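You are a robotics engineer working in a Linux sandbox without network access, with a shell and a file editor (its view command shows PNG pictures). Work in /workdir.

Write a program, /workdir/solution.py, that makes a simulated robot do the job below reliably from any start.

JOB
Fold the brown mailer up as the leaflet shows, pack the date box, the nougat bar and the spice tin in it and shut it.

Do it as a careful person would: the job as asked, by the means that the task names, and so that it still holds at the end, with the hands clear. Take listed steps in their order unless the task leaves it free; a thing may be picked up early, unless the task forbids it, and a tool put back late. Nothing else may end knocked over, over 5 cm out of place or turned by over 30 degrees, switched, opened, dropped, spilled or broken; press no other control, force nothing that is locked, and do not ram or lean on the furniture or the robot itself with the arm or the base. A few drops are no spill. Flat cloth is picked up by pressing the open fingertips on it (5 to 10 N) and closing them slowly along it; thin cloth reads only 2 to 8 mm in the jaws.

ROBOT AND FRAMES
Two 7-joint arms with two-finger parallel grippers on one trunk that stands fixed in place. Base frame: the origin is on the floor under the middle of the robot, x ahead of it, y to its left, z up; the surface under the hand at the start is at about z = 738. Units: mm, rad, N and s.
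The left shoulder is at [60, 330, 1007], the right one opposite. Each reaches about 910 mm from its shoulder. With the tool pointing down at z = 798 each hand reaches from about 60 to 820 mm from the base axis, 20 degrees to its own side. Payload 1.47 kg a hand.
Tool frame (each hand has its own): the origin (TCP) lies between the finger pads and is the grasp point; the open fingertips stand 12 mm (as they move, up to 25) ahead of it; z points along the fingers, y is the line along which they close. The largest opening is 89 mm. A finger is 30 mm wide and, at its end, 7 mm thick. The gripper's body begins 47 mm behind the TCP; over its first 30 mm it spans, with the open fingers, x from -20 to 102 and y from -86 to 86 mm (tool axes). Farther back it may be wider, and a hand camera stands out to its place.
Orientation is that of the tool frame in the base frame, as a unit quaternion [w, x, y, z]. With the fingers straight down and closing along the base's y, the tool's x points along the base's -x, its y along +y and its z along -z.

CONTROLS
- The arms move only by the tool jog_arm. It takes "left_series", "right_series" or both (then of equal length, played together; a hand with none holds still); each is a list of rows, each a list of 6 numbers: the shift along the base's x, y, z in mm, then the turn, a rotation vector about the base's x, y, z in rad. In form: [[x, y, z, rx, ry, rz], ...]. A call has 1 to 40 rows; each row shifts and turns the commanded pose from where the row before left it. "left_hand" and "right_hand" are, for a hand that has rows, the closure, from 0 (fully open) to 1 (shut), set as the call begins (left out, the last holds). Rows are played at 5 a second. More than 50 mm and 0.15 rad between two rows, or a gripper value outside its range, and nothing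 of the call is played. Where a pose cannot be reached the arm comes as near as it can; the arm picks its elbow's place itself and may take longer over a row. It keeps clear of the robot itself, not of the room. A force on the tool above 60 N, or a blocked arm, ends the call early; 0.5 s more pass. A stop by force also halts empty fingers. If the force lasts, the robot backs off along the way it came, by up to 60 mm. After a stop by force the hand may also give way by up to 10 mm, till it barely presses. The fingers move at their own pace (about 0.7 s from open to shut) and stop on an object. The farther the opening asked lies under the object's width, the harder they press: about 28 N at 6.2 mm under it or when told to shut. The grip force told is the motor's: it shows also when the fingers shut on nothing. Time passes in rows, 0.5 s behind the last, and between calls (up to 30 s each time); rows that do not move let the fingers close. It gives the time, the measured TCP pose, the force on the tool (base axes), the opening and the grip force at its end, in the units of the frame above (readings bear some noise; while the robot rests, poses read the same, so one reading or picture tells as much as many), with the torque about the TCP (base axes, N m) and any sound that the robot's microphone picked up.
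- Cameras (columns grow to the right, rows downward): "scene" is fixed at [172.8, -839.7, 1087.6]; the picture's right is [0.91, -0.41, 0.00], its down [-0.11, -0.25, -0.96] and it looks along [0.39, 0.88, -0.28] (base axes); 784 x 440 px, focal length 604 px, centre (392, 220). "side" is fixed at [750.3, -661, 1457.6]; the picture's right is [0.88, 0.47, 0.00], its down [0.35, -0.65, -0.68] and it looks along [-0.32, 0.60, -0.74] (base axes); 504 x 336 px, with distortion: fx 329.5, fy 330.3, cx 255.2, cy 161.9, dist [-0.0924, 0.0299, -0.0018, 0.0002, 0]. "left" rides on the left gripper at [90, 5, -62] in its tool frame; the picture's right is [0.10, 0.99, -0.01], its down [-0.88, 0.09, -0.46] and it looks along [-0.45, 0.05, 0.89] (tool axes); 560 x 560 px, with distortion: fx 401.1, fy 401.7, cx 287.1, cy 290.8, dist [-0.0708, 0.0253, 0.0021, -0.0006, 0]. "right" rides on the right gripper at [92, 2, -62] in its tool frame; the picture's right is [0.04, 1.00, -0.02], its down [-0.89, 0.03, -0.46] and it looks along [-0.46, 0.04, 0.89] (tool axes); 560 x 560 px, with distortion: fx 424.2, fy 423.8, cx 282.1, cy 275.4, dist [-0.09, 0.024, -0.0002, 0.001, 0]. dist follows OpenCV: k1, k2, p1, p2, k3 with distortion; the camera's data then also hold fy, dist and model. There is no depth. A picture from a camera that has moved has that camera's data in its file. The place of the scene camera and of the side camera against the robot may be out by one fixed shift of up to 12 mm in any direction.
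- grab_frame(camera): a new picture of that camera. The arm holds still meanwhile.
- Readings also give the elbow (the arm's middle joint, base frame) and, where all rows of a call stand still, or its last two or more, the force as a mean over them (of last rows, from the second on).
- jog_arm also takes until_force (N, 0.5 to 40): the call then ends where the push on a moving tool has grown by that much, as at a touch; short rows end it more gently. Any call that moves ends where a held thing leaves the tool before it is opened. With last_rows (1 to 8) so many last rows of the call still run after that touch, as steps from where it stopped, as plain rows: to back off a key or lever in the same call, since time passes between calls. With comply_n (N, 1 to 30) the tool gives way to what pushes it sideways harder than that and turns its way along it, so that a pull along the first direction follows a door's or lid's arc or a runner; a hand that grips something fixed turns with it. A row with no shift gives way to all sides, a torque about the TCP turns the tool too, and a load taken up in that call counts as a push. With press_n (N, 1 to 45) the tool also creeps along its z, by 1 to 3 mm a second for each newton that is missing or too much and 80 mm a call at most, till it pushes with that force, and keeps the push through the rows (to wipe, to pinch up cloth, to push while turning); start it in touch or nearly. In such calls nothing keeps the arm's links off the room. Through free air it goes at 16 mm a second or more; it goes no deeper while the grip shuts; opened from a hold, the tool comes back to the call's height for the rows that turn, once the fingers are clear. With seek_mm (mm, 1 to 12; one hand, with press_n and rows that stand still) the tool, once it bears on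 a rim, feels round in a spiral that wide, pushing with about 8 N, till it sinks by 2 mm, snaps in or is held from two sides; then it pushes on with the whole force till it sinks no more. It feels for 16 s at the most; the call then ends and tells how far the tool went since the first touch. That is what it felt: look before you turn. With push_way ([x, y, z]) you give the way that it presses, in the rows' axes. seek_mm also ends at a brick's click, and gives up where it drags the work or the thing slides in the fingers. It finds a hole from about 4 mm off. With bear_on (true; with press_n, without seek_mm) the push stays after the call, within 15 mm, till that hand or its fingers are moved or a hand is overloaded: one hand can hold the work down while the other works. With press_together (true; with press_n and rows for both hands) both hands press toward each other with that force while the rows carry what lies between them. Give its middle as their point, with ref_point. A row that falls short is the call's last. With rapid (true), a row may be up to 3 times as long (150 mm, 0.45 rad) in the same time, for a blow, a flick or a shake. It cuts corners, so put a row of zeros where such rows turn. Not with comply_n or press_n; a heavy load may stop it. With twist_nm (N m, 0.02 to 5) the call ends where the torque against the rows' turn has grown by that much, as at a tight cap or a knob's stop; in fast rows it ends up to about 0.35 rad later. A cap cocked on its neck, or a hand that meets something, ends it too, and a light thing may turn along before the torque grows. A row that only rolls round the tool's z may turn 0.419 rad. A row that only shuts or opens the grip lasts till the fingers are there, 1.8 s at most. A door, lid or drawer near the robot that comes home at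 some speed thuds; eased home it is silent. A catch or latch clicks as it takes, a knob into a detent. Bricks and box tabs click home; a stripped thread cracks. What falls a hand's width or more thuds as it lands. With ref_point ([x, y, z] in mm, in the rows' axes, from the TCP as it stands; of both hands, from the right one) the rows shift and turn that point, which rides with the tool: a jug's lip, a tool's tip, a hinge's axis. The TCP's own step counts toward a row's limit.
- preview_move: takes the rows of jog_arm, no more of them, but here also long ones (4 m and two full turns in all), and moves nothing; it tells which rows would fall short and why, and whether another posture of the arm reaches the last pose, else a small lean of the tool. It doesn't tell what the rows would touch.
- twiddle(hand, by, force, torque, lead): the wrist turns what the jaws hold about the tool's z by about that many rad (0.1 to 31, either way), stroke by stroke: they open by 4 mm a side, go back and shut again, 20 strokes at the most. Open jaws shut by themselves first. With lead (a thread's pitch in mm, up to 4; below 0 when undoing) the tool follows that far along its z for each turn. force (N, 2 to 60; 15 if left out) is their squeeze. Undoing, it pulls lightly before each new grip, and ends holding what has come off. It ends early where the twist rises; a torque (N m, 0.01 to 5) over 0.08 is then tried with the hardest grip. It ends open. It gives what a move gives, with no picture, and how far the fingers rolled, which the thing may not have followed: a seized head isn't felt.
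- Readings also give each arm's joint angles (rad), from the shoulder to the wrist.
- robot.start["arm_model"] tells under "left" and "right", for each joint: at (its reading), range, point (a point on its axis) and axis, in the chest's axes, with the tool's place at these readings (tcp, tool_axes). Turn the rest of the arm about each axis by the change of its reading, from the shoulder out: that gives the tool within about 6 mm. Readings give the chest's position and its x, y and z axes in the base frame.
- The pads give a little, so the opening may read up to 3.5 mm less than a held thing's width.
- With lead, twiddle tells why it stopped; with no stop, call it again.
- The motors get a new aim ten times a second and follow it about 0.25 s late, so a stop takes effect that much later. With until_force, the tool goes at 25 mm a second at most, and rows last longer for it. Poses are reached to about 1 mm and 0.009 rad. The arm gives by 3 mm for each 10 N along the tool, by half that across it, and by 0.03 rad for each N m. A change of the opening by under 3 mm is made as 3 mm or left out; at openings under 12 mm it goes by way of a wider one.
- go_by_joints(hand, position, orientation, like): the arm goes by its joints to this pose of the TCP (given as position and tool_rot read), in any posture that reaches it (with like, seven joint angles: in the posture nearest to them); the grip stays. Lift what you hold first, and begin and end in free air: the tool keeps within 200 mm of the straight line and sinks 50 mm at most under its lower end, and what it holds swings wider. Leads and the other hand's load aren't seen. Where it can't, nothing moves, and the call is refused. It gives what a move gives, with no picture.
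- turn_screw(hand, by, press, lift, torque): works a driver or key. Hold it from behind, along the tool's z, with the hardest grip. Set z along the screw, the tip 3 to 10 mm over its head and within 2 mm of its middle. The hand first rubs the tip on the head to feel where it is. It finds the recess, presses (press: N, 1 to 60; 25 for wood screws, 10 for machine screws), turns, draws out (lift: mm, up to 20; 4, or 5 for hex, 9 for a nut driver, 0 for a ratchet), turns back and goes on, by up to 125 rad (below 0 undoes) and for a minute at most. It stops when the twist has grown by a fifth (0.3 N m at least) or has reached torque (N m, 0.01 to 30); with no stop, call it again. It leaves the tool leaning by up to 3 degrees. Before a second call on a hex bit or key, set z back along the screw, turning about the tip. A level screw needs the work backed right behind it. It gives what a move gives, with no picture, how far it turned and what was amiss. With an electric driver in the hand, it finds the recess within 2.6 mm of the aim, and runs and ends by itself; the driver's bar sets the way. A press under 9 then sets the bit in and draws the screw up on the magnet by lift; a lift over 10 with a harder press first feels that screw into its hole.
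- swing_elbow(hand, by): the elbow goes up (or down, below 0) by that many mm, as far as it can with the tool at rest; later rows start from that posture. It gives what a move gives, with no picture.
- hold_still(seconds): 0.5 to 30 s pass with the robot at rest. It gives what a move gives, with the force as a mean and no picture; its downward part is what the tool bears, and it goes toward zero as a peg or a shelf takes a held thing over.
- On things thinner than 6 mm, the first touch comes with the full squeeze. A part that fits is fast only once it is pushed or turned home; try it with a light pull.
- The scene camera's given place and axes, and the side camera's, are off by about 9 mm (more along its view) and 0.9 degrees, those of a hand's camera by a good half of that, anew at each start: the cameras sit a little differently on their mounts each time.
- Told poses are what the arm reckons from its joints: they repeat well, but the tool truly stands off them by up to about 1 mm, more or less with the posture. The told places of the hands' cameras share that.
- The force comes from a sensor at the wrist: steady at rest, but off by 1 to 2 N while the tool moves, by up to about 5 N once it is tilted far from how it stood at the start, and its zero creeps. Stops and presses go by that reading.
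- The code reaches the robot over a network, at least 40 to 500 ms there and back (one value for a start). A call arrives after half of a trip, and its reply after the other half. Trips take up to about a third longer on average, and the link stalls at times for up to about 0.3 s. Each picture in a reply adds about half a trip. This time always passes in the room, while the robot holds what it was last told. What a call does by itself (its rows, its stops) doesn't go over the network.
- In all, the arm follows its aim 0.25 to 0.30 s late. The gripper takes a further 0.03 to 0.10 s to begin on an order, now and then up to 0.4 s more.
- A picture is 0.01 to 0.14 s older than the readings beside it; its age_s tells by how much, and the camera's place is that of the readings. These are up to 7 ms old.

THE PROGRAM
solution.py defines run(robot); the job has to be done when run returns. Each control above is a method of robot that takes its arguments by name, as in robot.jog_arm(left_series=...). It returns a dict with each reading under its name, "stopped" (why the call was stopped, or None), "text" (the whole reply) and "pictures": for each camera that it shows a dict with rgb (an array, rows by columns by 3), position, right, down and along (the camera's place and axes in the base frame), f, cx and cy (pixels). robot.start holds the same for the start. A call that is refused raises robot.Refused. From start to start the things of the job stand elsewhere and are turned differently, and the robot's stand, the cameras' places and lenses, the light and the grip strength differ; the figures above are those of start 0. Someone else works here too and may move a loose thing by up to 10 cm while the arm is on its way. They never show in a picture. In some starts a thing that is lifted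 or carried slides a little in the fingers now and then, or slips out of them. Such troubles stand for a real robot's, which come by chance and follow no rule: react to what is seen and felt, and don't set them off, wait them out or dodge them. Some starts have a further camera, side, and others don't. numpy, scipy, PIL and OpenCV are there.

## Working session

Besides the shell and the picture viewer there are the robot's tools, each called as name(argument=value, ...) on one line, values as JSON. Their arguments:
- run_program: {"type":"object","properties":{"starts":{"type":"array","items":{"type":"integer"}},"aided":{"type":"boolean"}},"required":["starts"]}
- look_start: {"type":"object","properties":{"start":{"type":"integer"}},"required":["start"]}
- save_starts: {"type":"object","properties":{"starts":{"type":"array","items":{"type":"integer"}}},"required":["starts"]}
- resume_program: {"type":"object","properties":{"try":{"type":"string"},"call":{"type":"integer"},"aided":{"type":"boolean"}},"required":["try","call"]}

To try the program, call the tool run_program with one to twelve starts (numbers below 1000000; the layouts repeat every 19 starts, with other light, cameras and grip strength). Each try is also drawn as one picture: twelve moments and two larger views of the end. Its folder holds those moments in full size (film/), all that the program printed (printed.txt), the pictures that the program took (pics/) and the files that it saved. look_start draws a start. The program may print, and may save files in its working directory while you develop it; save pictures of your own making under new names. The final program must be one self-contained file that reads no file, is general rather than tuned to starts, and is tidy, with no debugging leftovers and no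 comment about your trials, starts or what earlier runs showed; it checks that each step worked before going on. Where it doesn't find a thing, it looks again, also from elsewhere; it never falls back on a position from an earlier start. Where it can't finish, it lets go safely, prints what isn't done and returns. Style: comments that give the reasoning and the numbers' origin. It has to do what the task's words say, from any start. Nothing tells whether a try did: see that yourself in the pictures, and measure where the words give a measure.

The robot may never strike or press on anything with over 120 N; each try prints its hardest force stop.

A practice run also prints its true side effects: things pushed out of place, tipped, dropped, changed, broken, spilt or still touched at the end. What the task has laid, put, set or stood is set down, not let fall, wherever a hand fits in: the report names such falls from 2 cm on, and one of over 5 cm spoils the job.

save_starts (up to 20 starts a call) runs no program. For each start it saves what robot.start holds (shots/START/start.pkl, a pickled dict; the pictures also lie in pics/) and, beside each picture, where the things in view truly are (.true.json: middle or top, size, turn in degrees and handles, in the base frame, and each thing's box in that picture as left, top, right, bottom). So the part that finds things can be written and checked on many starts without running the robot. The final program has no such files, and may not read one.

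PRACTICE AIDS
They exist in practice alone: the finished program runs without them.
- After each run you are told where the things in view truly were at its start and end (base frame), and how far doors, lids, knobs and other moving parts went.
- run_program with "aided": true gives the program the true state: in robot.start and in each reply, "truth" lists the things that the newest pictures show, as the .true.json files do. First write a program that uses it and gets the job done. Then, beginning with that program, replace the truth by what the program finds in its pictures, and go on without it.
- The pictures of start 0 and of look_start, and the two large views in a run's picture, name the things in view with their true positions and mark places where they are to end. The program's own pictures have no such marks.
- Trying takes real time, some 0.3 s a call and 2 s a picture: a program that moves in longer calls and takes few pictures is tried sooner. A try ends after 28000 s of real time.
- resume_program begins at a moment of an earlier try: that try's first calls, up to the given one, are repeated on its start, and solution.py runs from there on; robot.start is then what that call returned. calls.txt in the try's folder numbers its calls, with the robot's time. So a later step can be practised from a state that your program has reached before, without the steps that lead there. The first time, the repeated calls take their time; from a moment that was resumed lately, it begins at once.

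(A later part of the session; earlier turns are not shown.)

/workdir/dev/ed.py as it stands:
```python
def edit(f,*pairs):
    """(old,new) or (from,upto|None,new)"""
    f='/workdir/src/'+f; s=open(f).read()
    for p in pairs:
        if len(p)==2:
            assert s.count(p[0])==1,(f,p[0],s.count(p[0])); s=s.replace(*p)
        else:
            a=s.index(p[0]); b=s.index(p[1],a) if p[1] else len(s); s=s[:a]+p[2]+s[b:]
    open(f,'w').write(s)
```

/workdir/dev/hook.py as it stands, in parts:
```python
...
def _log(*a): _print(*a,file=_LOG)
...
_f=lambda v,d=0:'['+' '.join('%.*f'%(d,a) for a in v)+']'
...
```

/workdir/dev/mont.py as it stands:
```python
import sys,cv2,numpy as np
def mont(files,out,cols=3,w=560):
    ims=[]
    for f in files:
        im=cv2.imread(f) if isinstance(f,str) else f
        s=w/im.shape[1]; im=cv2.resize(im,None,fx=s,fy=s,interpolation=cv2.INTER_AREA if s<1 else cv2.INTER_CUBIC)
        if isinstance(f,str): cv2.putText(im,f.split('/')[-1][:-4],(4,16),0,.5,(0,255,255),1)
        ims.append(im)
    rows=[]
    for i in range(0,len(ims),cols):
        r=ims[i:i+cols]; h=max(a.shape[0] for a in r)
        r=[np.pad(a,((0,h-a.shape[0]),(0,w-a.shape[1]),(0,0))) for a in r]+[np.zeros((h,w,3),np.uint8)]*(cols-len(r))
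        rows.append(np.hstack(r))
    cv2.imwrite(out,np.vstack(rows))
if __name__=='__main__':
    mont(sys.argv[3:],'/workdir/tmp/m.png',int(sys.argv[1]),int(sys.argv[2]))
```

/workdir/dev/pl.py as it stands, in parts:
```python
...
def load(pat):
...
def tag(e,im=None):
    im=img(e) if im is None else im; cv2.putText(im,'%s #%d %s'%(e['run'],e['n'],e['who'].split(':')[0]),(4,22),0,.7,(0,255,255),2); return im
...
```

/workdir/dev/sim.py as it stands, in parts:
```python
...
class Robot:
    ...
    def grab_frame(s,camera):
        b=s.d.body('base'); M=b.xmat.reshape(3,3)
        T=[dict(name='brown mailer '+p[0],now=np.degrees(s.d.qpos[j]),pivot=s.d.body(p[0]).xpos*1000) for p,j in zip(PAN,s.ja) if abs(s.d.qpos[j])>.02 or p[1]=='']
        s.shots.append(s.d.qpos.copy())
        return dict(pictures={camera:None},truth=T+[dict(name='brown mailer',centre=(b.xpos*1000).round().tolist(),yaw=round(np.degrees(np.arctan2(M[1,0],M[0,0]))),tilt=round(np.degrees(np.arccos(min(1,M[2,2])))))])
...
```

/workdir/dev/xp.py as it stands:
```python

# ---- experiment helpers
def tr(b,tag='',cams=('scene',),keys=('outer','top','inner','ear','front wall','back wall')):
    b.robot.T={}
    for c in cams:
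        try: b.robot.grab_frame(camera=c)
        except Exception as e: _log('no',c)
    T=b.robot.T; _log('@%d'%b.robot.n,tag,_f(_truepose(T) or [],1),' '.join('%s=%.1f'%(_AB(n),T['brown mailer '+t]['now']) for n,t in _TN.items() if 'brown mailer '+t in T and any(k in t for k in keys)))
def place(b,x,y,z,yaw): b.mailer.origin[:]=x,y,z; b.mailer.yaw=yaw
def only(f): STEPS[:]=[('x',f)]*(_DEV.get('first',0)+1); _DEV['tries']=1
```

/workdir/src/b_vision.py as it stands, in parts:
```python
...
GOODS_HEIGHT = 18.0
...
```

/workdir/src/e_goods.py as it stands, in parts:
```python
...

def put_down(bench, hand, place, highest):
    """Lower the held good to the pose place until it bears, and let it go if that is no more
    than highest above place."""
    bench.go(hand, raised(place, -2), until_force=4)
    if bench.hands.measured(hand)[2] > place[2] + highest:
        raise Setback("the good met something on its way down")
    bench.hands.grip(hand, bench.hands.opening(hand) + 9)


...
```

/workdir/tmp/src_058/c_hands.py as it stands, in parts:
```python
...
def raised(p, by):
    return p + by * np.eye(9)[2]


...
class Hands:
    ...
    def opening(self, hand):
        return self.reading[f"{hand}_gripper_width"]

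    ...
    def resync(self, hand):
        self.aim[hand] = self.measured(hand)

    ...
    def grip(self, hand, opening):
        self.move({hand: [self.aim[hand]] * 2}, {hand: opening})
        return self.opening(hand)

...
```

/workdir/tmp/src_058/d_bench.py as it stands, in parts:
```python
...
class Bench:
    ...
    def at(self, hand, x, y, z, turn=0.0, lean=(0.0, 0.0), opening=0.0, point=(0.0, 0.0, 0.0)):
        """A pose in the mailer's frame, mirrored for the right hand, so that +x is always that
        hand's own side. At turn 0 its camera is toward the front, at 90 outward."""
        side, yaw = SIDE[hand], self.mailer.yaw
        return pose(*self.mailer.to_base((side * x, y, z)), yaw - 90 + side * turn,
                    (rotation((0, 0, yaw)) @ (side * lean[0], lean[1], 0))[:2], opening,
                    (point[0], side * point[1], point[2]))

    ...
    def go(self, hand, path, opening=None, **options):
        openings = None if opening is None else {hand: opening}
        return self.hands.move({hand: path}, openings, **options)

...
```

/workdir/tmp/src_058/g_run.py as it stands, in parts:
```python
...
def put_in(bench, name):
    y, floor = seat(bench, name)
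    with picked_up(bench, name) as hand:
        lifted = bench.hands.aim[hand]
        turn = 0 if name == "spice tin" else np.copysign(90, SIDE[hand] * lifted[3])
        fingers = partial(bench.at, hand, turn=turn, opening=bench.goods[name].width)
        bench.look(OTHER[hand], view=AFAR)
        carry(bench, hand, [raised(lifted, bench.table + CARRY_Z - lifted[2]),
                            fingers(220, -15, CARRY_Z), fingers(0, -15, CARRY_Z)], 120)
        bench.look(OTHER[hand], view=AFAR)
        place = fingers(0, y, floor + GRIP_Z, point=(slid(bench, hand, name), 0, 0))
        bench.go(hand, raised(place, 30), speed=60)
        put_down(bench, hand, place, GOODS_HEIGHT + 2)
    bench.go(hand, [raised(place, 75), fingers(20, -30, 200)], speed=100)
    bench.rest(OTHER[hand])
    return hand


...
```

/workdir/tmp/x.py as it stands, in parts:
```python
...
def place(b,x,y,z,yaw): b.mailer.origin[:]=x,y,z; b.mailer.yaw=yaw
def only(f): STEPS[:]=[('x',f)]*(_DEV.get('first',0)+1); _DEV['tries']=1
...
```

```bash
cd /workdir; dev/st 058_start9 13 0 170 | awk '/close_gently/{c[n++]=$0; next} {if(n){for(i=n-7;i<n;i+=2)print c[i]; n=0}; print}'
```

```text
== 13 pack the date box (try 0) call 400 t923
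 401 take_hold:780 t925 R[-300.8 -149.6 128.5]F[-0 0 -0]w88.7/0.1 
@402 date box [628 -299 36 113 45] err[-0.5 0.3 -0.1 -2.3 -0.9]
 403 take_hold:780 t927 R[-302.6 -150.9 58.9]F[-1 0 -0]w88.7/0 
@404 date box [628 -299 36 114 46] err[-0.7 0.1 -0.1 -0.5 -0.2]
 405 take_hold:795 t929 R[-303.5 -150.0 12.5]F[-0 0 -0]w71.6/0 
 439 close_gently:766/grip t964 R[-302.4 -150.8 7.4]F[-0 0 0]w45.5/1.7 
 441 close_gently:766/grip t966 R[-302.4 -150.7 7.5]F[-0 0 -0]w46.1/0.9 
 443 close_gently:766/grip t968 R[-302.4 -150.8 7.4]F[-0 0 -0]w45.5/2.5 
 445 close_gently:766/grip t970 R[-302.5 -150.8 7.5]F[-0 0 -0]w45.5/2.8 
 446 carry:805 t971 R[-303.2 -150.7 37.7]F[-0 0 -1]w45.5/2.9 
 447 put_in:1546/look t974 L[209.2 -1.0 256.8]F[0 0 0]w88.4/0.1 
@448 look [496.3 10.7 743.2 86.8] err[-1.1 -0.6 0.3] sh[0.83 0.83] F=89 B=89 L=-38 T=72(73) LW=92(90) RW=92
 449 carry:805 t979 R[1.7 -13.2 94.6]F[-1 0 -1]w45.5/2.2 
 450 put_in:1549/look t980 L[209.5 -1.1 256.6]F[1 -1 -0]w88.4/0.1 
@451 look [496.4 11.1 743.2 86.8] err[-0.9 -0.2 0.3] sh[0.60 0.60] F=89(90) B=89(89) L=-38(-39) T=72 LW=92(90) RW=92(91)
 453 put_in:1551 t983 R[2.7 -0.9 40.4]F[-0 0 -1]w45.5/2.5 
 454 put_down:813 t984 R[3.3 -1.5 9.7]F[0 1 1]w45.5/3.2 
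 455 put_down:816/grip t986 R[3.4 -1.2 10.2]F[-0 0 0]w54.8/0.1 
 456 put_in:1553 t988 R[-18.4 -28.3 201.0]F[-1 0 -0]w54.8/0.1 
 457 put_in:1554/rest t991 L[231.5 -31.1 161.8]F[1 -1 -0]w88.4/0.1 
 458 seen_in_box:1489/look t994 R[-38.6 1.9 257.3]F[-0 0 -0]w88.7/0 
@459 look [496.4 11.4 743.2 86.7] err[-0.6 0.1 -0.1] sh[0.80 0.80] F=89 B=89 L=-38(-39) T=72(73) LW=92(90) RW=92(91)
 461 push_back:1508 t999 R[0.9 -35.6 29.4]F[-0 1 -0]w0.0/23 
 462 push_back:1509 t1000 R[1.3 -35.3 14.7]F[-1 0 0]w0.0/22 
 463 push_back:1513 t1002 R[1.3 -27.3 14.5]F[-0 -0 0]w13.9/0.1 
 464 push_back:1513 t1003 R[1.5 -15.0 14.7]F[-0 1 -0]w34.8/0.1 
 465 push_back:1514 t1005 R[0.5 -15.0 190.3]F[-0 1 -0]w26.1/0 
 466 seen_in_box:1489/look t1008 R[-39.0 1.5 256.2]F[-0 1 0]w88.7/0.2 
@467 look [494.4 11.4 743.2 86.8] err[-0.5 -0.3 -0.0] sh[0.78 0.78] F=89 B=89 L=-38(-39) T=72(73) LW=92(90) RW=92(91)
 469 pack:1571/rest t1010 R[-225.9 -56.2 161.3]F[-1 0 -0]w88.7/0 
```

```bash
cd /workdir; for r in 058_start8 058_start11 058_start12 058_start14 054_start4 054_start6 054_start7; do dev/st $r 13 0 170 | grep "put_in:155[01] t\|put_in:1549 t\|put_down:81[13]" | sed 's/stops so far.*N//'; done; ls runs/058_start9/film; cat > tmp/x1.py <<'E'
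def x(b):
    pass
only(x)
E
cat dev/xp.py tmp/x1.py > tmp/x.py; dev/mk first=13 run=058_start9 extra=tmp/x.py
```

```text
 449 put_in:1551 t1041 L[1.6 -2.8 40.4]F[0 -0 -1]w45.9/3.3 
 450 put_down:813 t1044 L[1.7 -3.8 11.1]F[1 -0 -1]w45.9/2.5  | stopped in row 2 (left hand): touch
 483 put_in:1551 t1002 L[-1.1 -2.6 41.3]F[0 0 -1]w46.0/3 
 484 put_down:813 t1004 L[-0.9 -3.3 11.7]F[0 0 1]w46.0/2.7 stopped in row 2 (left hand): touch
 520 put_in:1551 t1255 R[4.7 -3.9 40.7]F[-0 -0 0]w45.2/1.8 
 521 put_down:813 t1258 R[5.2 -4.2 10.5]F[-1 -0 1]w45.2/1.1 stopped in row 2 (right hand): touch
 431 put_in:1551 t932 R[-1.4 -2.9 40.6]F[0 -0 0]w45.9/1.8 
 432 put_down:813 t934 R[-1.1 -2.2 10.3]F[0 -0 0]w45.9/2 stopped in row 2 (right hand): touch
 411 put_in:1549 t995 L[0.6 -3.2 40.4]F[-0 -1 -2]w46.0/2.6 
 412 put_down:813 t997 L[0.4 -3.5 10.3]F[-1 -0 2]w46.0/2.9 
 414 put_in:1551 t1001 L[18.5 -30.5 201.2]F[-0 -1 -1]w54.9/0.2 
 557 put_in:1549 t1317 R[0.2 -2.2 42.3]F[0 -1 -1]w46.1/2.6 
 558 put_down:813 t1320 R[0.4 -2.5 10.9]F[-0 -0 3]w45.7/2.4 
 560 put_in:1551 t1325 R[-18.9 -28.8 201.5]F[-0 -0 -0]w54.7/0 
 516 put_in:1549 t1113 R[-0.1 -3.9 40.6]F[0 0 -2]w45.5/2.6 
 517 put_down:813 t1115 R[-0.4 -4.0 10.4]F[1 -0 -1]w45.5/3.2  | stopped in row 2 (right hand): touch
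 519 put_in:1551 t1119 R[-19.8 -30.0 202.1]F[1 0 -1]w54.7/0.1 
00_0s.png
01_38s.png
02_82s.png
03_140s.png
04_204s.png
05_295s.png
06_377s.png
07_517s.png
08_713s.png
09_881s.png
10_1031s.png
11_1163s.png
resume at call 400
```

resume_program(try="058_start9", call=457, aided=true)

```text
start 9: the program ran to its end; ended at 991 s after 0 calls; force stops 0; side effects: none; picture: runs/059_start9/film.png
truly, at the start (base frame, mm): brown mailer middle [534.0, 62.0, 745.0], turned -148.0 degrees; date box middle [629.0, -299.0, 752.0], turned -144.0 degrees; brown mailer inside top [536.0, 58.0, 746.0], turned -148.0 degrees; nougat bar middle [401.0, 281.0, 752.0], turned -136.0 degrees; spice tin middle [453.0, -292.0, 752.0], turned 148.0 degrees; brown mailer tuck flap middle [668.0, -149.0, 745.0], turned to -0.0 degrees (shut 90.0, open 0.0); brown mailer right lid wing middle [540.0, -136.0, 745.0], turned to 0.0 degrees (shut 90.0, open 0.0); brown mailer lid middle [625.0, -82.0, 745.0], turned to -0.0 degrees (shut 90.0, open 0.0); brown mailer front wall middle [488.0, 134.0, 745.0], turned to 0.0 degrees (shut 90.0, open 0.0); brown mailer right front ear middle [394.0, 73.0, 745.0], turned to -0.0 degrees (shut 90.0, open 0.0); brown mailer right back ear middle [484.0, -70.0, 745.0], turned to 0.0 degrees (shut 90.0, open 0.0); brown mailer left front ear middle [584.0, 193.0, 745.0], turned to -0.0 degrees (shut 90.0, open 0.0); brown mailer right outer wall middle [433.0, -3.0, 745.0], turned to -0.0 degrees (shut 90.0, open 0.0); brown mailer back wall middle [580.0, -11.0, 745.0], turned to -0.0 degrees (shut 90.0, open 0.0); brown mailer left lid wing middle [710.0, -28.0, 745.0], turned to 0.0 degrees (shut 90.0, open 0.0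); brown mailer right wall top middle [405.0, -20.0, 745.0], turned to 0.0 degrees (shut 90.0, open 0.0)
truly, at the end (base frame, mm): brown mailer middle [497.0, 11.0, 745.0], turned 87.0 degrees; date box middle [497.0, 15.0, 755.0], turned -93.0 degrees; brown mailer inside top [493.0, 12.0, 746.0], turned 87.0 degrees; nougat bar middle [401.0, 281.0, 752.0], turned -136.0 degrees; spice tin middle [427.0, -322.0, 752.0], turned 103.0 degrees; brown mailer tuck flap middle [384.0, 18.0, 909.0], turned to 72.7 degrees (shut 90.0, open 0.0); brown mailer left lid wing middle [416.0, -63.0, 860.0], turned to 91.0 degrees (shut 90.0, open 0.0); brown mailer lid middle [405.0, 17.0, 845.0], turned to -38.8 degrees (shut 90.0, open 0.0); brown mailer right lid wing middle [425.0, 95.0, 860.0], turned to 90.4 degrees (shut 90.0, open 0.0); brown mailer left wall top middle [492.0, -76.0, 803.0], turned to 90.0 degrees (shut 90.0, open 0.0); brown mailer right wall top middle [502.0, 99.0, 803.0], turned to 89.3 degrees (shut 90.0, open 0.0); brown mailer front wall middle [553.0, 8.0, 774.0], turned to 90.5 degrees (shut 90.0, open 0.0); brown mailer right outer wall middle [502.0, 102.0, 774.0], turned to 89.5 degrees (shut 90.0, open 0.0); brown mailer right front ear middle [533.0, 97.0, 772.0], turned to 89.5 degrees (shut 90.0, open 0.0); brown mailer left inner wall middle [492.0, -72.0, 774.0], turned to 89.3 degrees (shut 90.0, open 0.0); brown mailer left front ear middle [523.0, -78.0, 772.0], turned to 89.5 degrees (shut 90.0, open 0.0)
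truly, parts that move: brown mailer tuck flap turns from 90 (shut) to 0 (open) degrees: -0 at the start, -1.4 to 123.3 on the way, 72.7 at the end; brown mailer right lid wing turns from 90 (shut) to 0 (open) degrees: 0 at the start, 0 to 152.4 on the way, 90.4 at the end; brown mailer lid turns from 90 (shut) to 0 (open) degrees: -0 at the start, -68.5 to 1.1 on the way, -38.8 at the end; brown mailer front wall turns from 90 (shut) to 0 (open) degrees: 0 at the start, 0 to 131.3 on the way, 90.5 at the end; brown mailer right front ear turns from 90 (shut) to 0 (open) degrees: -0 at the start, -0 to 150.6 on the way, 89.5 at the end; brown mailer right back ear turns from 90 (shut) to 0 (open) degrees: 0 at the start, 0 to 152.7 on the way, 89.5 at the end; brown mailer left front ear turns from 90 (shut) to 0 (open) degrees: -0 at the start, -0 to 154.4 on the way, 89.5 at the end; brown mailer right outer wall turns from 90 (shut) to 0 (open) degrees: -0 at the start, -0.7 to 89.9 on the way, 89.5 at the end
The mailer is folded, packed and shut.
```

```bash
cd /workdir; for s in 14 15 16; do dev/st 058_start9 $s 0 170 | grep -v "close_gently\|take_hold\|/look\|/rest" | sed 's/sh\[.*//'; done
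```

```text
== 14 pack the nougat bar (try 0) call 469 t1010
@471 nougat bar [401 281 44 96 33] err[0.4 0.3 -0.4 -1.9 -0.5]
@473 nougat bar [402 281 44 96 32] err[1.1 0.2 -0.5 -2.3 -0.9]
 505 carry:805 t1049 L[264.7 107.0 38.2]F[0 -1 -1]w33.1/0.6 
@507 look [494.4 13.2 743.2 86.6] err[-0.6 1.6 -0.2] 
 508 carry:805 t1057 L[-0.4 -15.5 94.4]F[0 -1 -1]w33.1/0.6 
@510 look [494.5 12.7 743.2 86.5] err[-0.1 1.1 -0.1] 
 512 put_in:1551 t1061 L[1.5 -19.4 41.3]F[-0 -1 -0]w33.1/1.1 
 513 put_down:813 t1063 L[1.4 -19.1 13.6]F[0 -1 -0]w33.1/0.3 stopped in row 2 (left hand): touch
 514 put_down:816/grip t1064 L[1.3 -19.0 14.1]F[-0 -1 -1]w41.5/0 
 515 put_in:1553 t1067 L[20.2 -30.4 200.6]F[0 -1 -0]w42.0/0.1 
@518 look [501.0 10.6 743.2 86.3] err[-0.0 0.8 0.1] 
== 15 pack the spice tin (try 0) call 520 t1076
@522 spice tin [426 -322 65 53 53] err[-0.7 0.5 -0.0 0.3 0.2]
@524 spice tin [426 -321 157 52 51] err[-1.2 0.5 0.0 -1.1 -1.7]
 527 carry:805 t1085 R[-334.9 55.6 37.4]F[-1 1 -1]w51.9/16 
@529 look [500.3 8.9 743.2 87.0] err[-0.4 -0.7 0.5] 
 530 carry:805 t1092 R[2.2 -12.3 94.1]F[-1 1 -0]w51.9/16 
@532 look [499.4 9.7 743.2 86.5] err[-1.2 0.0 -0.0] 
 533 put_in:1551 t1096 R[2.3 14.7 58.1]F[-0 0 -0]w51.9/17 
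 534 put_down:813 t1098 R[2.4 14.7 28.2]F[-0 0 1]w51.9/16 stopped in row 2 (right hand): touch
 535 put_down:816/grip t1099 R[2.3 14.8 29.9]F[-0 0 -0]w60.9/0 
 536 put_in:1553 t1102 R[-20.6 -30.2 201.3]F[-1 0 -1]w60.9/0 
@539 look [500.4 9.8 743.2 86.6] err[-0.6 0.1 -0.2] 
== 16 shut the lid (try 0) call 541 t1108
@543 look [499.7 11.1 743.2 86.2] err[-0.9 1.5 -0.4] 
 544 shut_lid:1615 t1118 L[82.6 -2.3 81.8]F[-0 -1 0]w49.9/0.1 
 545 shut_lid:1618/bear_down t1119 L[83.0 -1.5 75.7]F[1 1 29]w50.5/1.3 
@547 look [499.5 10.9 743.2 86.1] err[-1.1 1.2 -0.4] 
 548 tuck_in:1601 t1124 L[83.3 -1.7 75.6]F[1 2 32]w50.5/1.4 R[-1.0 79.1 137.0]F[-0 0 -0]w88.7/0 
 549 tuck_in:1603 t1129 L[83.2 -1.8 75.7]F[1 1 30]w50.5/0.9 R[-0.9 -60.5 118.8]F[-0 2 0]w88.7/0.2 
 550 tuck_in:1604 t1130 L[83.2 -1.9 75.7]F[1 1 30]w50.5/1.2 R[-0.6 -44.8 120.1]F[1 1 1]w56.0/0.5 
 551 tuck_in:1605 t1132 L[83.2 -1.8 75.7]F[1 1 30]w50.5/1.1 R[-0.8 -10.0 92.4]F[0 -2 2]w56.3/1.7 
 552 tuck_in:1606 t1134 L[83.2 -1.8 75.6]F[1 1 30]w50.5/0.8 R[-0.5 -17.9 80.3]F[-2 5 5]w58.3/6.1 
 553 tuck_in:1607 t1135 L[83.1 -2.5 75.5]F[0 -1 29]w49.9/0.1 R[-0.4 -55.4 72.7]F[-1 2 1]w56.3/0.4 stopped in row 3 (right hand): the held thing left the tool
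 554 tuck_in:1607 t1136 L[83.1 -2.6 75.5]F[-0 -1 29]w49.9/0.4 R[0.0 -63.1 69.4]F[-0 1 1]w56.0/0.5 
 555 tuck_in:1609 t1137 L[83.1 -2.6 75.5]F[0 -1 30]w49.9/0.6 R[-0.2 -53.9 67.4]F[-0 0 -0]w38.0/0 
 556 tuck_in:1609 t1138 L[83.1 -2.6 75.5]F[0 -1 30]w49.9/0.3 R[0.3 -45.3 67.4]F[-0 0 -0]w20.0/0 
 557 tuck_in:1609 t1140 L[83.0 -2.6 75.5]F[0 -1 30]w49.9/0.2 R[-0.5 -36.2 67.8]F[-0 1 -0]w0.0/22 
 558 shut_lid:1624 t1143 L[83.0 -2.6 75.5]F[0 -1 29]w49.9/0.6 R[-0.3 -35.9 57.0]F[-3 3 10]w0.0/22 
 559 shut_lid:1626/lift t1144 L[85.1 1.6 89.5]F[-0 -1 -0]w49.9/0 R[0.2 -36.4 57.0]F[-2 3 10]w0.0/21 
 560 ease_off:571 t1145 L[88.5 1.7 90.2]F[-0 -1 -0]w67.9/0.1 R[0.3 -36.4 57.0]F[-3 3 10]w0.0/22 
 561 free:693/lift t1146 L[177.2 1.4 102.7]F[-0 -1 -0]w67.9/0.2 R[0.2 -36.4 57.0]F[-3 3 10]w0.0/22 
 562 ease_off:571 t1147 R[0.9 -37.9 56.8]F[-2 1 4]w17.7/0 
 563 free:693/lift t1149 R[1.0 -38.9 145.6]F[-0 0 -0]w18.0/0.2 
 564 let_go:708 t1156 L[232.0 -25.2 154.5]F[-0 -0 -0]w67.9/0 R[-226.7 -56.3 148.6]F[-0 0 -0]w18.0/0.1 
@566 look [497.4 12.5 743.2 86.5] err[0.1 1.1 -0.7] 
 567 let_go:708 t1163 L[232.3 -28.4 154.3]F[-0 -1 -0]w67.9/0 R[-227.4 -56.6 161.9]F[-0 -0 -0]w88.7/0.1 
## The mailer is folded, packed and shut.
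## end t1163 real 1664 cpu 35
```

```bash
cd /workdir; for r in 058_start8 058_start11 058_start12 058_start14 054_start4 054_start6 054_start7; do dev/st $r 14 0 170 | grep "put_down:81[1346]\|^@.*look" | tail -4 | sed 's/stops so far.*N//; s/sh\[.*//; s/stopped in row//'; done; cat > tmp/x1.py <<'E'
def x(b):
    H=b.hands; h='left'; place(b,494.5,12.7,743.2,86.5)
    def see(tag):
        b.robot.T={}; b.robot.grab_frame(camera='right'); T=b.robot.T
        _log('>>',tag,*[n+_f(T[n]['centre'],1) for n in('date box','nougat bar','brown mailer','brown mailer front wall','brown mailer back wall') if n in T])
    p=H.aim[h]; turn=np.copysign(90,p[3])
    pl=b.at(h,0,-19,11,turn=turn,opening=32.3); H.aim[h][6:]=pl[6:]; H.resync(h); pl[:2]=H.aim[h][:2]
    see('above')
    b.go(h,raised(pl,-2),until_force=4); see('down')
    H.grip(h,H.opening(h)+9); see('open')
    for z in (10,20,35,50,75): b.go(h,raised(pl,z),speed=100); see('up %d'%z)
only(x)
E
cat dev/xp.py tmp/x1.py > tmp/x.py; echo "_DEV['fd']=1" >> tmp/x.py; dev/mk first=14 run=058_start9 extra=tmp/x.py
```

```text
@534 look [493.7 17.7 734.2 86.0] err[0.3 -0.4 0.1] 
 537 put_down:813 t1177 R[-5.7 -19.3 13.5]F[-0 1 -0]w34.3/1.7  |  2 (right hand): touch
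 538 put_down:816/grip t1178 R[-5.8 -19.1 15.7]F[2 -0 2]w42.8/0.1 
@542 look [493.9 17.5 734.2 85.8] err[1.8 0.2 0.2] 
@558 look [501.6 12.7 738.9 92.2] err[2.2 -1.3 1.2] 
 561 put_down:813 t1098 R[2.9 -18.2 13.0]F[-0 -0 1]w30.8/0.9  2 (right hand): touch
 562 put_down:816/grip t1099 R[3.0 -18.0 13.8]F[0 -0 -0]w39.6/0 
@566 look [501.7 13.5 738.9 91.8] err[1.7 -0.2 0.5] 
@585 look [494.4 16.7 744.7 86.6] err[0.4 1.6 -0.3] 
 588 put_down:813 t1368 L[-0.2 -18.2 13.2]F[1 -0 2]w33.5/2.4  2 (left hand): touch
 589 put_down:816/grip t1370 L[-0.3 -18.4 14.3]F[1 -1 1]w42.0/0.1 
@593 look [493.6 17.4 744.7 86.6] err[0.7 1.7 0.4] 
@502 look [486.5 4.8 749.8 91.8] err[-1.2 0.1 0.3] 
 505 put_down:813 t1027 L[0.2 -17.7 17.4]F[-0 0 -2]w32.0/2.8  2 (left hand): touch
 506 put_down:816/grip t1029 L[0.2 -18.1 20.1]F[0 -1 1]w40.8/0.1 
@510 look [486.3 7.3 749.8 92.1] err[-1.7 2.4 0.9] 
@478 look [489.0 2.7 747.6 89.4] err[1.3 -1.0 0.9] 
 481 put_down:813 t1095 R[4.8 -19.4 13.6]F[1 1 -0]w32.0/2.2  2 (right hand): touch
 482 put_down:816/grip t1097 R[4.9 -19.7 14.7]F[1 1 1]w40.0/0.1 
@486 look [489.6 3.1 747.6 89.5] err[1.6 -0.5 0.8] 
@628 look [499.0 17.7 732.1 91.0] err[0.6 -0.1 -0.5] 
 631 put_down:813 t1444 L[-1.7 -19.5 13.6]F[0 -0 0]w31.3/1.8  2 (left hand): touch
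 632 put_down:816/grip t1446 L[-1.5 -19.6 14.4]F[0 -0 0]w40.0/0.1 
@636 look [499.8 16.1 732.1 91.1] err[0.8 -0.8 -0.1] 
@593 look [508.1 17.3 735.2 87.5] err[1.4 1.4 -0.4] 
 596 put_down:813 t1217 L[3.6 -19.9 14.4]F[-1 0 1]w30.8/1.5  |  2 (left hand): touch
 597 put_down:816/grip t1218 L[3.1 -20.1 15.7]F[-2 0 2]w39.2/0 
@601 look [508.8 17.8 735.2 87.6] err[1.8 0.9 0.1] 
resume at call 469
```

resume_program(try="058_start9", call=512, aided=true)

```text
start 9: the program ran to its end; ended at 1070 s after 15 calls; force stops 0; side effects: none; picture: runs/060_start9/film.png
truly, at the start (base frame, mm): brown mailer middle [534.0, 62.0, 745.0], turned -148.0 degrees; date box middle [629.0, -299.0, 752.0], turned -144.0 degrees; brown mailer inside top [536.0, 58.0, 746.0], turned -148.0 degrees; nougat bar middle [401.0, 281.0, 752.0], turned -136.0 degrees; spice tin middle [453.0, -292.0, 752.0], turned 148.0 degrees; brown mailer tuck flap middle [668.0, -149.0, 745.0], turned to -0.0 degrees (shut 90.0, open 0.0); brown mailer right lid wing middle [540.0, -136.0, 745.0], turned to 0.0 degrees (shut 90.0, open 0.0); brown mailer lid middle [625.0, -82.0, 745.0], turned to -0.0 degrees (shut 90.0, open 0.0); brown mailer front wall middle [488.0, 134.0, 745.0], turned to 0.0 degrees (shut 90.0, open 0.0); brown mailer right front ear middle [394.0, 73.0, 745.0], turned to -0.0 degrees (shut 90.0, open 0.0); brown mailer right back ear middle [484.0, -70.0, 745.0], turned to 0.0 degrees (shut 90.0, open 0.0); brown mailer left front ear middle [584.0, 193.0, 745.0], turned to -0.0 degrees (shut 90.0, open 0.0); brown mailer right outer wall middle [433.0, -3.0, 745.0], turned to -0.0 degrees (shut 90.0, open 0.0); brown mailer back wall middle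 [580.0, -11.0, 745.0], turned to -0.0 degrees (shut 90.0, open 0.0); brown mailer left lid wing middle [710.0, -28.0, 745.0], turned to 0.0 degrees (shut 90.0, open 0.0); brown mailer right wall top middle [405.0, -20.0, 745.0], turned to 0.0 degrees (shut 90.0, open 0.0)
truly, at the end (base frame, mm): brown mailer middle [496.0, 12.0, 745.0], turned 86.0 degrees; date box middle [466.0, 19.0, 755.0], turned -94.0 degrees; brown mailer inside top [492.0, 12.0, 746.0], turned 86.0 degrees; nougat bar middle [516.0, 11.0, 755.0], turned -94.0 degrees; spice tin middle [427.0, -322.0, 752.0], turned 103.0 degrees; brown mailer front wall middle [553.0, 8.0, 774.0], turned to 89.1 degrees (shut 90.0, open 0.0); brown mailer right wall top middle [502.0, 100.0, 803.0], turned to 89.3 degrees (shut 90.0, open 0.0); brown mailer left wall top middle [491.0, -76.0, 803.0], turned to 90.0 degrees (shut 90.0, open 0.0); brown mailer lid middle [406.0, 18.0, 846.0], turned to -37.0 degrees (shut 90.0, open 0.0); brown mailer back wall middle [439.0, 15.0, 774.0], turned to 89.4 degrees (shut 90.0, open 0.0); brown mailer right inner wall middle [501.0, 96.0, 774.0], turned to 90.0 degrees (shut 90.0, open 0.0); brown mailer left inner wall middle [491.0, -72.0, 774.0], turned to 89.3 degrees (shut 90.0, open 0.0); brown mailer right lid wing middle [427.0, 96.0, 860.0], turned to 90.4 degrees (shut 90.0, open 0.0); brown mailer right outer wall middle [502.0, 103.0, 774.0], turned to 89.5 degrees (shut 90.0, open 0.0); brown mailer left front ear middle [523.0, -77.0, 773.0], turned to 89.5 degrees (shut 90.0, open 0.0); brown mailer left lid wing middle [417.0, -62.0, 860.0], turned to 91.0 degrees (shut 90.0, open 0.0)
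truly, parts that move: brown mailer tuck flap turns from 90 (shut) to 0 (open) degrees: -0 at the start, -0 to 72.7 on the way, 72.7 at the end; brown mailer right lid wing turns from 90 (shut) to 0 (open) degrees: 0 at the start, 0 to 90.4 on the way, 90.4 at the end; brown mailer lid turns from 90 (shut) to 0 (open) degrees: -0 at the start, -38.8 to -0 on the way, -37 at the end; brown mailer front wall turns from 90 (shut) to 0 (open) degrees: 0 at the start, 0 to 90.5 on the way, 89.1 at the end; brown mailer right front ear turns from 90 (shut) to 0 (open) degrees: -0 at the start, -0 to -0 on the way, -0 at the end; brown mailer right back ear turns from 90 (shut) to 0 (open) degrees: 0 at the start, 0 to 89.5 on the way, 89.5 at the end; brown mailer left front ear turns from 90 (shut) to 0 (open) degrees: -0 at the start, -0 to 89.5 on the way, 89.5 at the end; brown mailer right outer wall turns from 90 (shut) to 0 (open) degrees: -0 at the start, -0 to 89.5 on the way, 89.5 at the end
The mailer is folded, packed and shut.
```

```bash
cd /workdir; sed 's/brown mailer/M/g' runs/060*/log.txt | cut -c1-200
```

```text
== 14 x (try 0) call 469 t1061
>> above date box[464.0 19.0 755.0] nougat bar[514.0 11.0 785.0] M[495.0 12.0 745.0] M front wall[551.0 8.0 774.0] M back wall[438.0 15.0 774.0]
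 471 x:1780 t1063 L[1.0 -19.9 13.4]F[-0.0 -1.4 0.5]w33.1/1.1 stopped in row 2 (left hand): touch
>> down date box[464.0 18.0 755.0] nougat bar[514.0 11.0 755.0] M[495.0 12.0 745.0] M front wall[551.0 8.0 774.0] M back wall[438.0 15.0 774.0]
 473 x:1781/grip t1064 L[1.2 -19.8 14.2]F[0.1 -1.7 0.1]w41.5/0.1 
>> open date box[464.0 18.0 755.0] nougat bar[515.0 11.0 755.0] M[496.0 12.0 745.0] M front wall[552.0 8.0 774.0] M back wall[439.0 15.0 774.0]
 475 x:1782 t1065 L[1.5 -19.0 20.8]F[0.2 -0.9 -1.4]w41.5/0.1 
>> up 10 date box[466.0 19.0 759.0] nougat bar[516.0 11.0 759.0] M[498.0 12.0 748.0] M front wall[553.0 8.0 779.0] M back wall[440.0 16.0 774.0]
 477 x:1782 t1066 L[1.4 -18.8 31.8]F[0.1 -0.8 -0.4]w42.0/0 
>> up 20 date box[466.0 19.0 755.0] nougat bar[516.0 11.0 755.0] M[496.0 12.0 745.0] M front wall[553.0 8.0 774.0] M back wall[439.0 15.0 774.0]
 479 x:1782 t1067 L[1.4 -18.4 46.7]F[-0.0 -1.2 -0.6]w42.0/0 
>> up 35 date box[466.0 19.0 755.0] nougat bar[516.0 11.0 755.0] M[496.0 12.0 745.0] M front wall[553.0 8.0 774.0] M back wall[439.0 15.0 774.0]
 481 x:1782 t1068 L[1.7 -19.4 61.9]F[0.3 -0.9 -0.3]w42.0/0 
>> up 50 date box[466.0 19.0 755.0] nougat bar[516.0 11.0 755.0] M[496.0 12.0 745.0] M front wall[553.0 8.0 774.0] M back wall[439.0 15.0 774.0]
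 483 x:1782 t1070 L[1.6 -18.2 86.8]F[0.0 -0.7 -0.5]w42.0/0 
>> up 75 date box[466.0 19.0 755.0] nougat bar[516.0 11.0 755.0] M[496.0 12.0 745.0] M front wall[553.0 8.0 774.0] M back wall[439.0 15.0 774.0]
## The mailer is folded, packed and shut.
## end t1070 real 14 cpu 1
```

```bash
cd /workdir; python - <<'E'
import sys; sys.path.insert(0,'dev')
from ed import edit
edit('e_goods.py',('''def put_down(bench, hand, place, highest):
    """Lower the held good to the pose place until it bears, and let it go if that is no more
    than highest above place."""''','''def put_down(bench, hand, place, highest, play=9.0):
    """Lower the held good to the pose place until it bears. If that is no more than highest
    above place, the jaws open by play and leave it, slowly so as to take nothing along."""'''),
('''    bench.hands.grip(hand, bench.hands.opening(hand) + 9)
''','''    bench.hands.grip(hand, bench.hands.opening(hand) + play)
    bench.go(hand, raised(bench.hands.aim[hand], 24), speed=12)
'''))
edit('g_run.py',('''        put_down(bench, hand, place, GOODS_HEIGHT + 2)
''','''        # Jaws that open by more than 5 mm across the box wedge themselves in it.
        put_down(bench, hand, place, GOODS_HEIGHT + 2, 4.0 if turn else 9.0)
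'''))
E
f() { dev/st $1 16 $2 200 | sed 's/sh\[[^]]*\]//; s/stopped in row//; s/w[0-9.]*\/[0-9.]* R/ R/' | grep -v "/look\|ease_off\|/lift\|let_go"; }; f 058_start11 0; f 058_start12 0;  f 058_start12 1; f 058_start12 2
```

```text
== 16 shut the lid (try 0) call 589 t1144
@591 look [501.3 14.1 738.9 90.9] err[1.0 0.5 -0.7]  F=89 B=89 L=-38(-37) T=74(72) LW=92(91) RW=92(90)
 592 shut_lid:1615 t1154 L[83.0 -1.7 79.8]F[-0 0 0]w49.9/0.1 
 593 shut_lid:1618/bear_down t1155 L[83.3 -0.9 74.9]F[-1 -5 29]w49.9/0.1 
@595 look [500.9 14.4 738.9 90.8] err[0.6 0.5 -0.7]  F=89(90) B=89(90) L=-38(-37) T=74(72) LW=92(91) LT=90(95) LI=90(86) RW=92(90)
 596 tuck_in:1601 t1160 L[83.2 -1.0 75.0]F[-1 -5 30] R[-0.7 81.4 134.3]F[-1 -1 -0]w88.8/0.1 
 597 tuck_in:1603 t1165 L[83.3 -0.9 74.9]F[-1 -4 30] R[-1.0 -59.8 117.7]F[-0 2 1]w88.8/0.6 
 598 tuck_in:1604 t1166 L[83.2 -0.9 75.0]F[-0 -4 30] R[-1.0 -43.9 118.5]F[-0 -0 1]w55.9/0.6 
 599 tuck_in:1605 t1168 L[83.5 -0.7 75.0]F[-0 -4 30] R[-1.2 -9.6 91.0]F[-0 -3 2]w56.4/1.6 
 600 tuck_in:1606 t1170 L[83.6 -0.6 74.9]F[-1 -4 29] R[-0.7 -17.5 79.0]F[-2 3 6]w58.4/7.2 
 601 tuck_in:1607 t1171 L[83.9 -0.9 74.9]F[-0 -4 30] R[-0.6 -61.5 67.9]F[0 1 1]w55.7/0.8  3 (right hand): the held thing left the tool
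 602 tuck_in:1607 t1172 L[83.8 -1.0 74.8]F[-0 -4 30] R[-0.6 -63.4 68.9]F[0 0 0]w55.7/0.3 
 603 tuck_in:1609 t1173 L[83.8 -0.8 74.8]F[-0 -3 30] R[-0.3 -54.0 67.6]F[-1 -1 1]w38.4/0 
 604 tuck_in:1609 t1174 L[83.7 -0.9 74.9]F[-0 -4 30] R[-0.2 -45.5 67.7]F[-0 -1 1]w20.5/0.1 
 605 tuck_in:1609 t1176 L[83.8 -0.7 74.8]F[-0 -4 30] R[0.3 -35.4 68.0]F[0 -1 1]w0.0/21 
 606 shut_lid:1624 t1178 L[83.8 -0.7 74.8]F[-1 -4 30] R[0.1 -35.4 56.7]F[-3 3 10]w0.0/22 
@614 look [498.5 16.5 738.9 92.1] err[0.5 0.8 -0.4]  F=89 B=89 LW=92(91) LT=90(94) LI=90(85) RW=92(90)
## The mailer is folded, packed and shut.
## end t1198 real 1674 cpu 33
== 16 shut the lid (try 0) call 616 t1424
@618 look [492.6 16.7 744.7 86.3] err[-0.1 1.1 -0.2]  F=89 B=89 L=-38(-40) T=74(73) LW=94(91) RW=92(91)
 619 shut_lid:1615 t1434 L[82.5 -3.0 80.9]F[1 -1 -0]w49.6/0 
 620 shut_lid:1618/bear_down t1436 L[82.0 -2.1 74.9]F[3 3 31]w50.0/1.2 
@622 look [492.7 16.7 744.7 86.1] err[0.1 1.1 -0.4]  F=89(89) B=89(90) L=-38(-40) T=74(73) LW=94(91) LT=90(94) RW=92(91)
 623 tuck_in:1601 t1443 L[81.9 -1.8 74.9]F[2 2 31] R[0.2 81.7 134.5]F[0 -0 1]w88.8/0 
 624 tuck_in:1603 t1448 L[81.9 -1.8 74.9]F[2 1 31] R[0.4 -58.9 117.4]F[1 2 2]w88.8/0.4 
 625 tuck_in:1604 t1449 L[81.9 -1.8 74.9]F[2 1 31] R[0.2 -43.6 119.1]F[1 -0 4]w56.0/0.3 
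 626 tuck_in:1605 t1452 L[81.9 -1.9 74.9]F[2 1 31] R[-0.7 -10.2 91.6]F[-0 -3 4]w55.5/1.4 
 627 tuck_in:1606 t1454 L[81.9 -1.9 74.9]F[2 1 30] R[-0.4 -17.6 80.6]F[-3 5 8]w58.0/6.8 
 628 tuck_in:1607 t1456 L[88.7 -12.7 75.1]F[4 -20 26] R[8.4 -44.6 75.7]F[-5 30 23]w62.4/26 
 629 tuck_in:1609 t1458 L[88.5 -12.3 75.1]F[4 -18 26] R[8.0 -42.0 76.5]F[0 17 18]w58.4/28 
 630 tuck_in:1609 t1460 L[87.1 -10.4 74.9]F[4 -15 27] R[7.3 -40.7 78.5]F[4 4 14]w58.0/27 
 631 tuck_in:1609 t1461 L[85.5 -8.4 74.9]F[3 -12 29] R[4.4 -36.2 79.3]F[4 -2 14]w58.0/26 
 632 shut_lid:1624 t1464 L[84.8 -7.6 74.6]F[3 -11 28] R[3.9 -37.0 81.1]F[-3 1 10]w53.2/26  9 (right hand): touch
@640 look [505.7 23.8 744.7 88.9] err[0.7 -0.2 -0.5]  F=89 B=89 L=40(38) T=90(73) LW=94(93) LT=90(95) LI=90(84) RW=92(91)
## Setback while trying to shut the lid: the lid doesn't stay down
== 16 shut the lid (try 1) call 641 t1488
@643 look [505.8 23.9 744.7 89.1] err[0.8 -0.1 -0.2]  F=89 B=89 L=40(38) T=90(73) LW=94(93) LT=90(95) LI=90(84) RW=92(91)
 644 shut_lid:1615 t1499 L[83.6 -2.2 80.7]F[1 -1 0]w49.6/0.1 
 645 shut_lid:1618/bear_down t1501 L[83.9 -1.5 74.9]F[3 3 31]w50.0/0.9 
@647 look [505.5 23.4 744.7 89.2] err[0.9 0.1 -0.5]  F=89(89) B=89(91) L=40(38) T=90(73) LW=94(93) LT=90(95) LI=90(85) RW=92(91)
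 648 tuck_in:1601 t1507 L[84.0 -1.8 75.0]F[2 3 32] R[-0.1 -32.8 139.9]F[0 -0 2]w88.8/0 
 649 tuck_in:1603 t1510 L[84.0 -1.8 75.0]F[3 3 32] R[0.5 -59.3 118.5]F[0 0 2]w88.8/0 
 650 tuck_in:1604 t1512 L[84.0 -1.8 75.0]F[3 3 32] R[-0.2 -43.7 119.1]F[1 -0 3]w56.0/0.1 
 651 tuck_in:1605 t1514 L[84.0 -1.8 75.0]F[3 3 32] R[0.1 -9.6 91.4]F[-0 -3 3]w56.4/1.9 
 652 tuck_in:1606 t1517 L[84.0 -1.8 75.0]F[3 2 31] R[0.3 -17.6 80.1]F[-3 4 8]w58.0/6.9 
 653 tuck_in:1607 t1519 L[88.5 -12.2 75.0]F[3 -15 27] R[7.3 -44.5 73.5]F[-3 5 7]w58.0/6.1  3 (right hand): the held thing left the tool
 654 tuck_in:1607 t1521 L[88.5 -12.8 75.1]F[2 -16 29] R[7.3 -46.5 72.9]F[-3 4 7]w57.6/7.4  2 (right hand): the held thing left the tool
 655 tuck_in:1607 t1523 L[87.1 -10.7 74.9]F[1 -13 30] R[5.7 -56.3 69.6]F[-1 1 4]w55.5/1.9  2 (right hand): the held thing left the tool
 656 tuck_in:1607 t1524 L[87.1 -10.6 74.9]F[2 -13 30] R[5.3 -57.2 69.6]F[1 9 7]w57.2/6.3 
 657 tuck_in:1609 t1526 L[86.4 -10.2 75.1]F[1 -13 30] R[4.1 -52.9 70.2]F[2 2 8]w44.8/25 
 658 tuck_in:1609 t1528 L[84.1 -6.9 74.9]F[-0 -8 29] R[-0.4 -48.0 72.3]F[-1 -3 8]w41.6/23 
 659 tuck_in:1609 t1531 L[83.5 -5.4 74.8]F[0 -6 30] R[-2.4 -42.5 73.5]F[-2 -7 9]w40.0/24 
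 660 shut_lid:1624 t1533 L[83.4 -5.2 74.8]F[1 -5 30] R[-2.3 -42.4 68.5]F[-6 -6 26]w40.4/25 
@668 look [511.2 26.4 744.7 91.7] err[-0.8 0.4 -0.2]  F=89 B=89 LW=94(93) LT=90(95) LI=90(84) RW=92(91)
## Setback while trying to shut the lid: the lid doesn't stay down
== 16 shut the lid (try 2) call 669 t1558
@671 look [511.4 26.8 744.7 91.6] err[-0.6 0.8 -0.2]  F=89 B=89 LW=94(93) LT=90(95) LI=90(84) RW=92(91)
 672 shut_lid:1615 t1568 L[83.6 -2.0 81.4]F[1 -1 0]w49.6/0.2 
 673 shut_lid:1618/bear_down t1570 L[83.2 -0.2 74.7]F[3 4 31]w50.4/1.9 
@675 look [511.6 26.5 744.7 91.5] err[-0.3 0.1 -0.2]  F=89(89) B=89(90) LW=94(93) LT=90(95) LI=90(84) RW=92(91)
 676 shut_lid:1623 t1576 L[83.5 0.1 74.7]F[2 4 32] R[1.0 -34.4 70.1]F[0 -0 2]w0.0/21 
 677 shut_lid:1624 t1579 L[83.5 0.1 74.7]F[2 3 31] R[1.0 -34.7 56.4]F[-3 3 13]w0.0/22 
@685 look [508.8 27.6 744.7 91.4] err[0.5 0.6 -0.2]  F=89 B=89 LW=94(93) LT=90(95) LI=90(85) RW=92(91)
## The mailer is folded, packed and shut.
## end t1602 real 2123 cpu 41
```

```bash
cd /workdir; python - <<'E'
import sys; sys.path.insert(0,'dev')
from pl import *
ims=[]
for r in ('058_start11','058_start12','058_start8'):
    L=[e for e in load(r) if e['who'].startswith('shut')]
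    ims+=[tag(e) for e in L[2::3]]
ims.append(cv2.imread(sorted(glob.glob('runs/058_start11/film/*'))[-1]))
mont(ims,'tmp/m.png',3,500)
E
```

```text
(no output)
```

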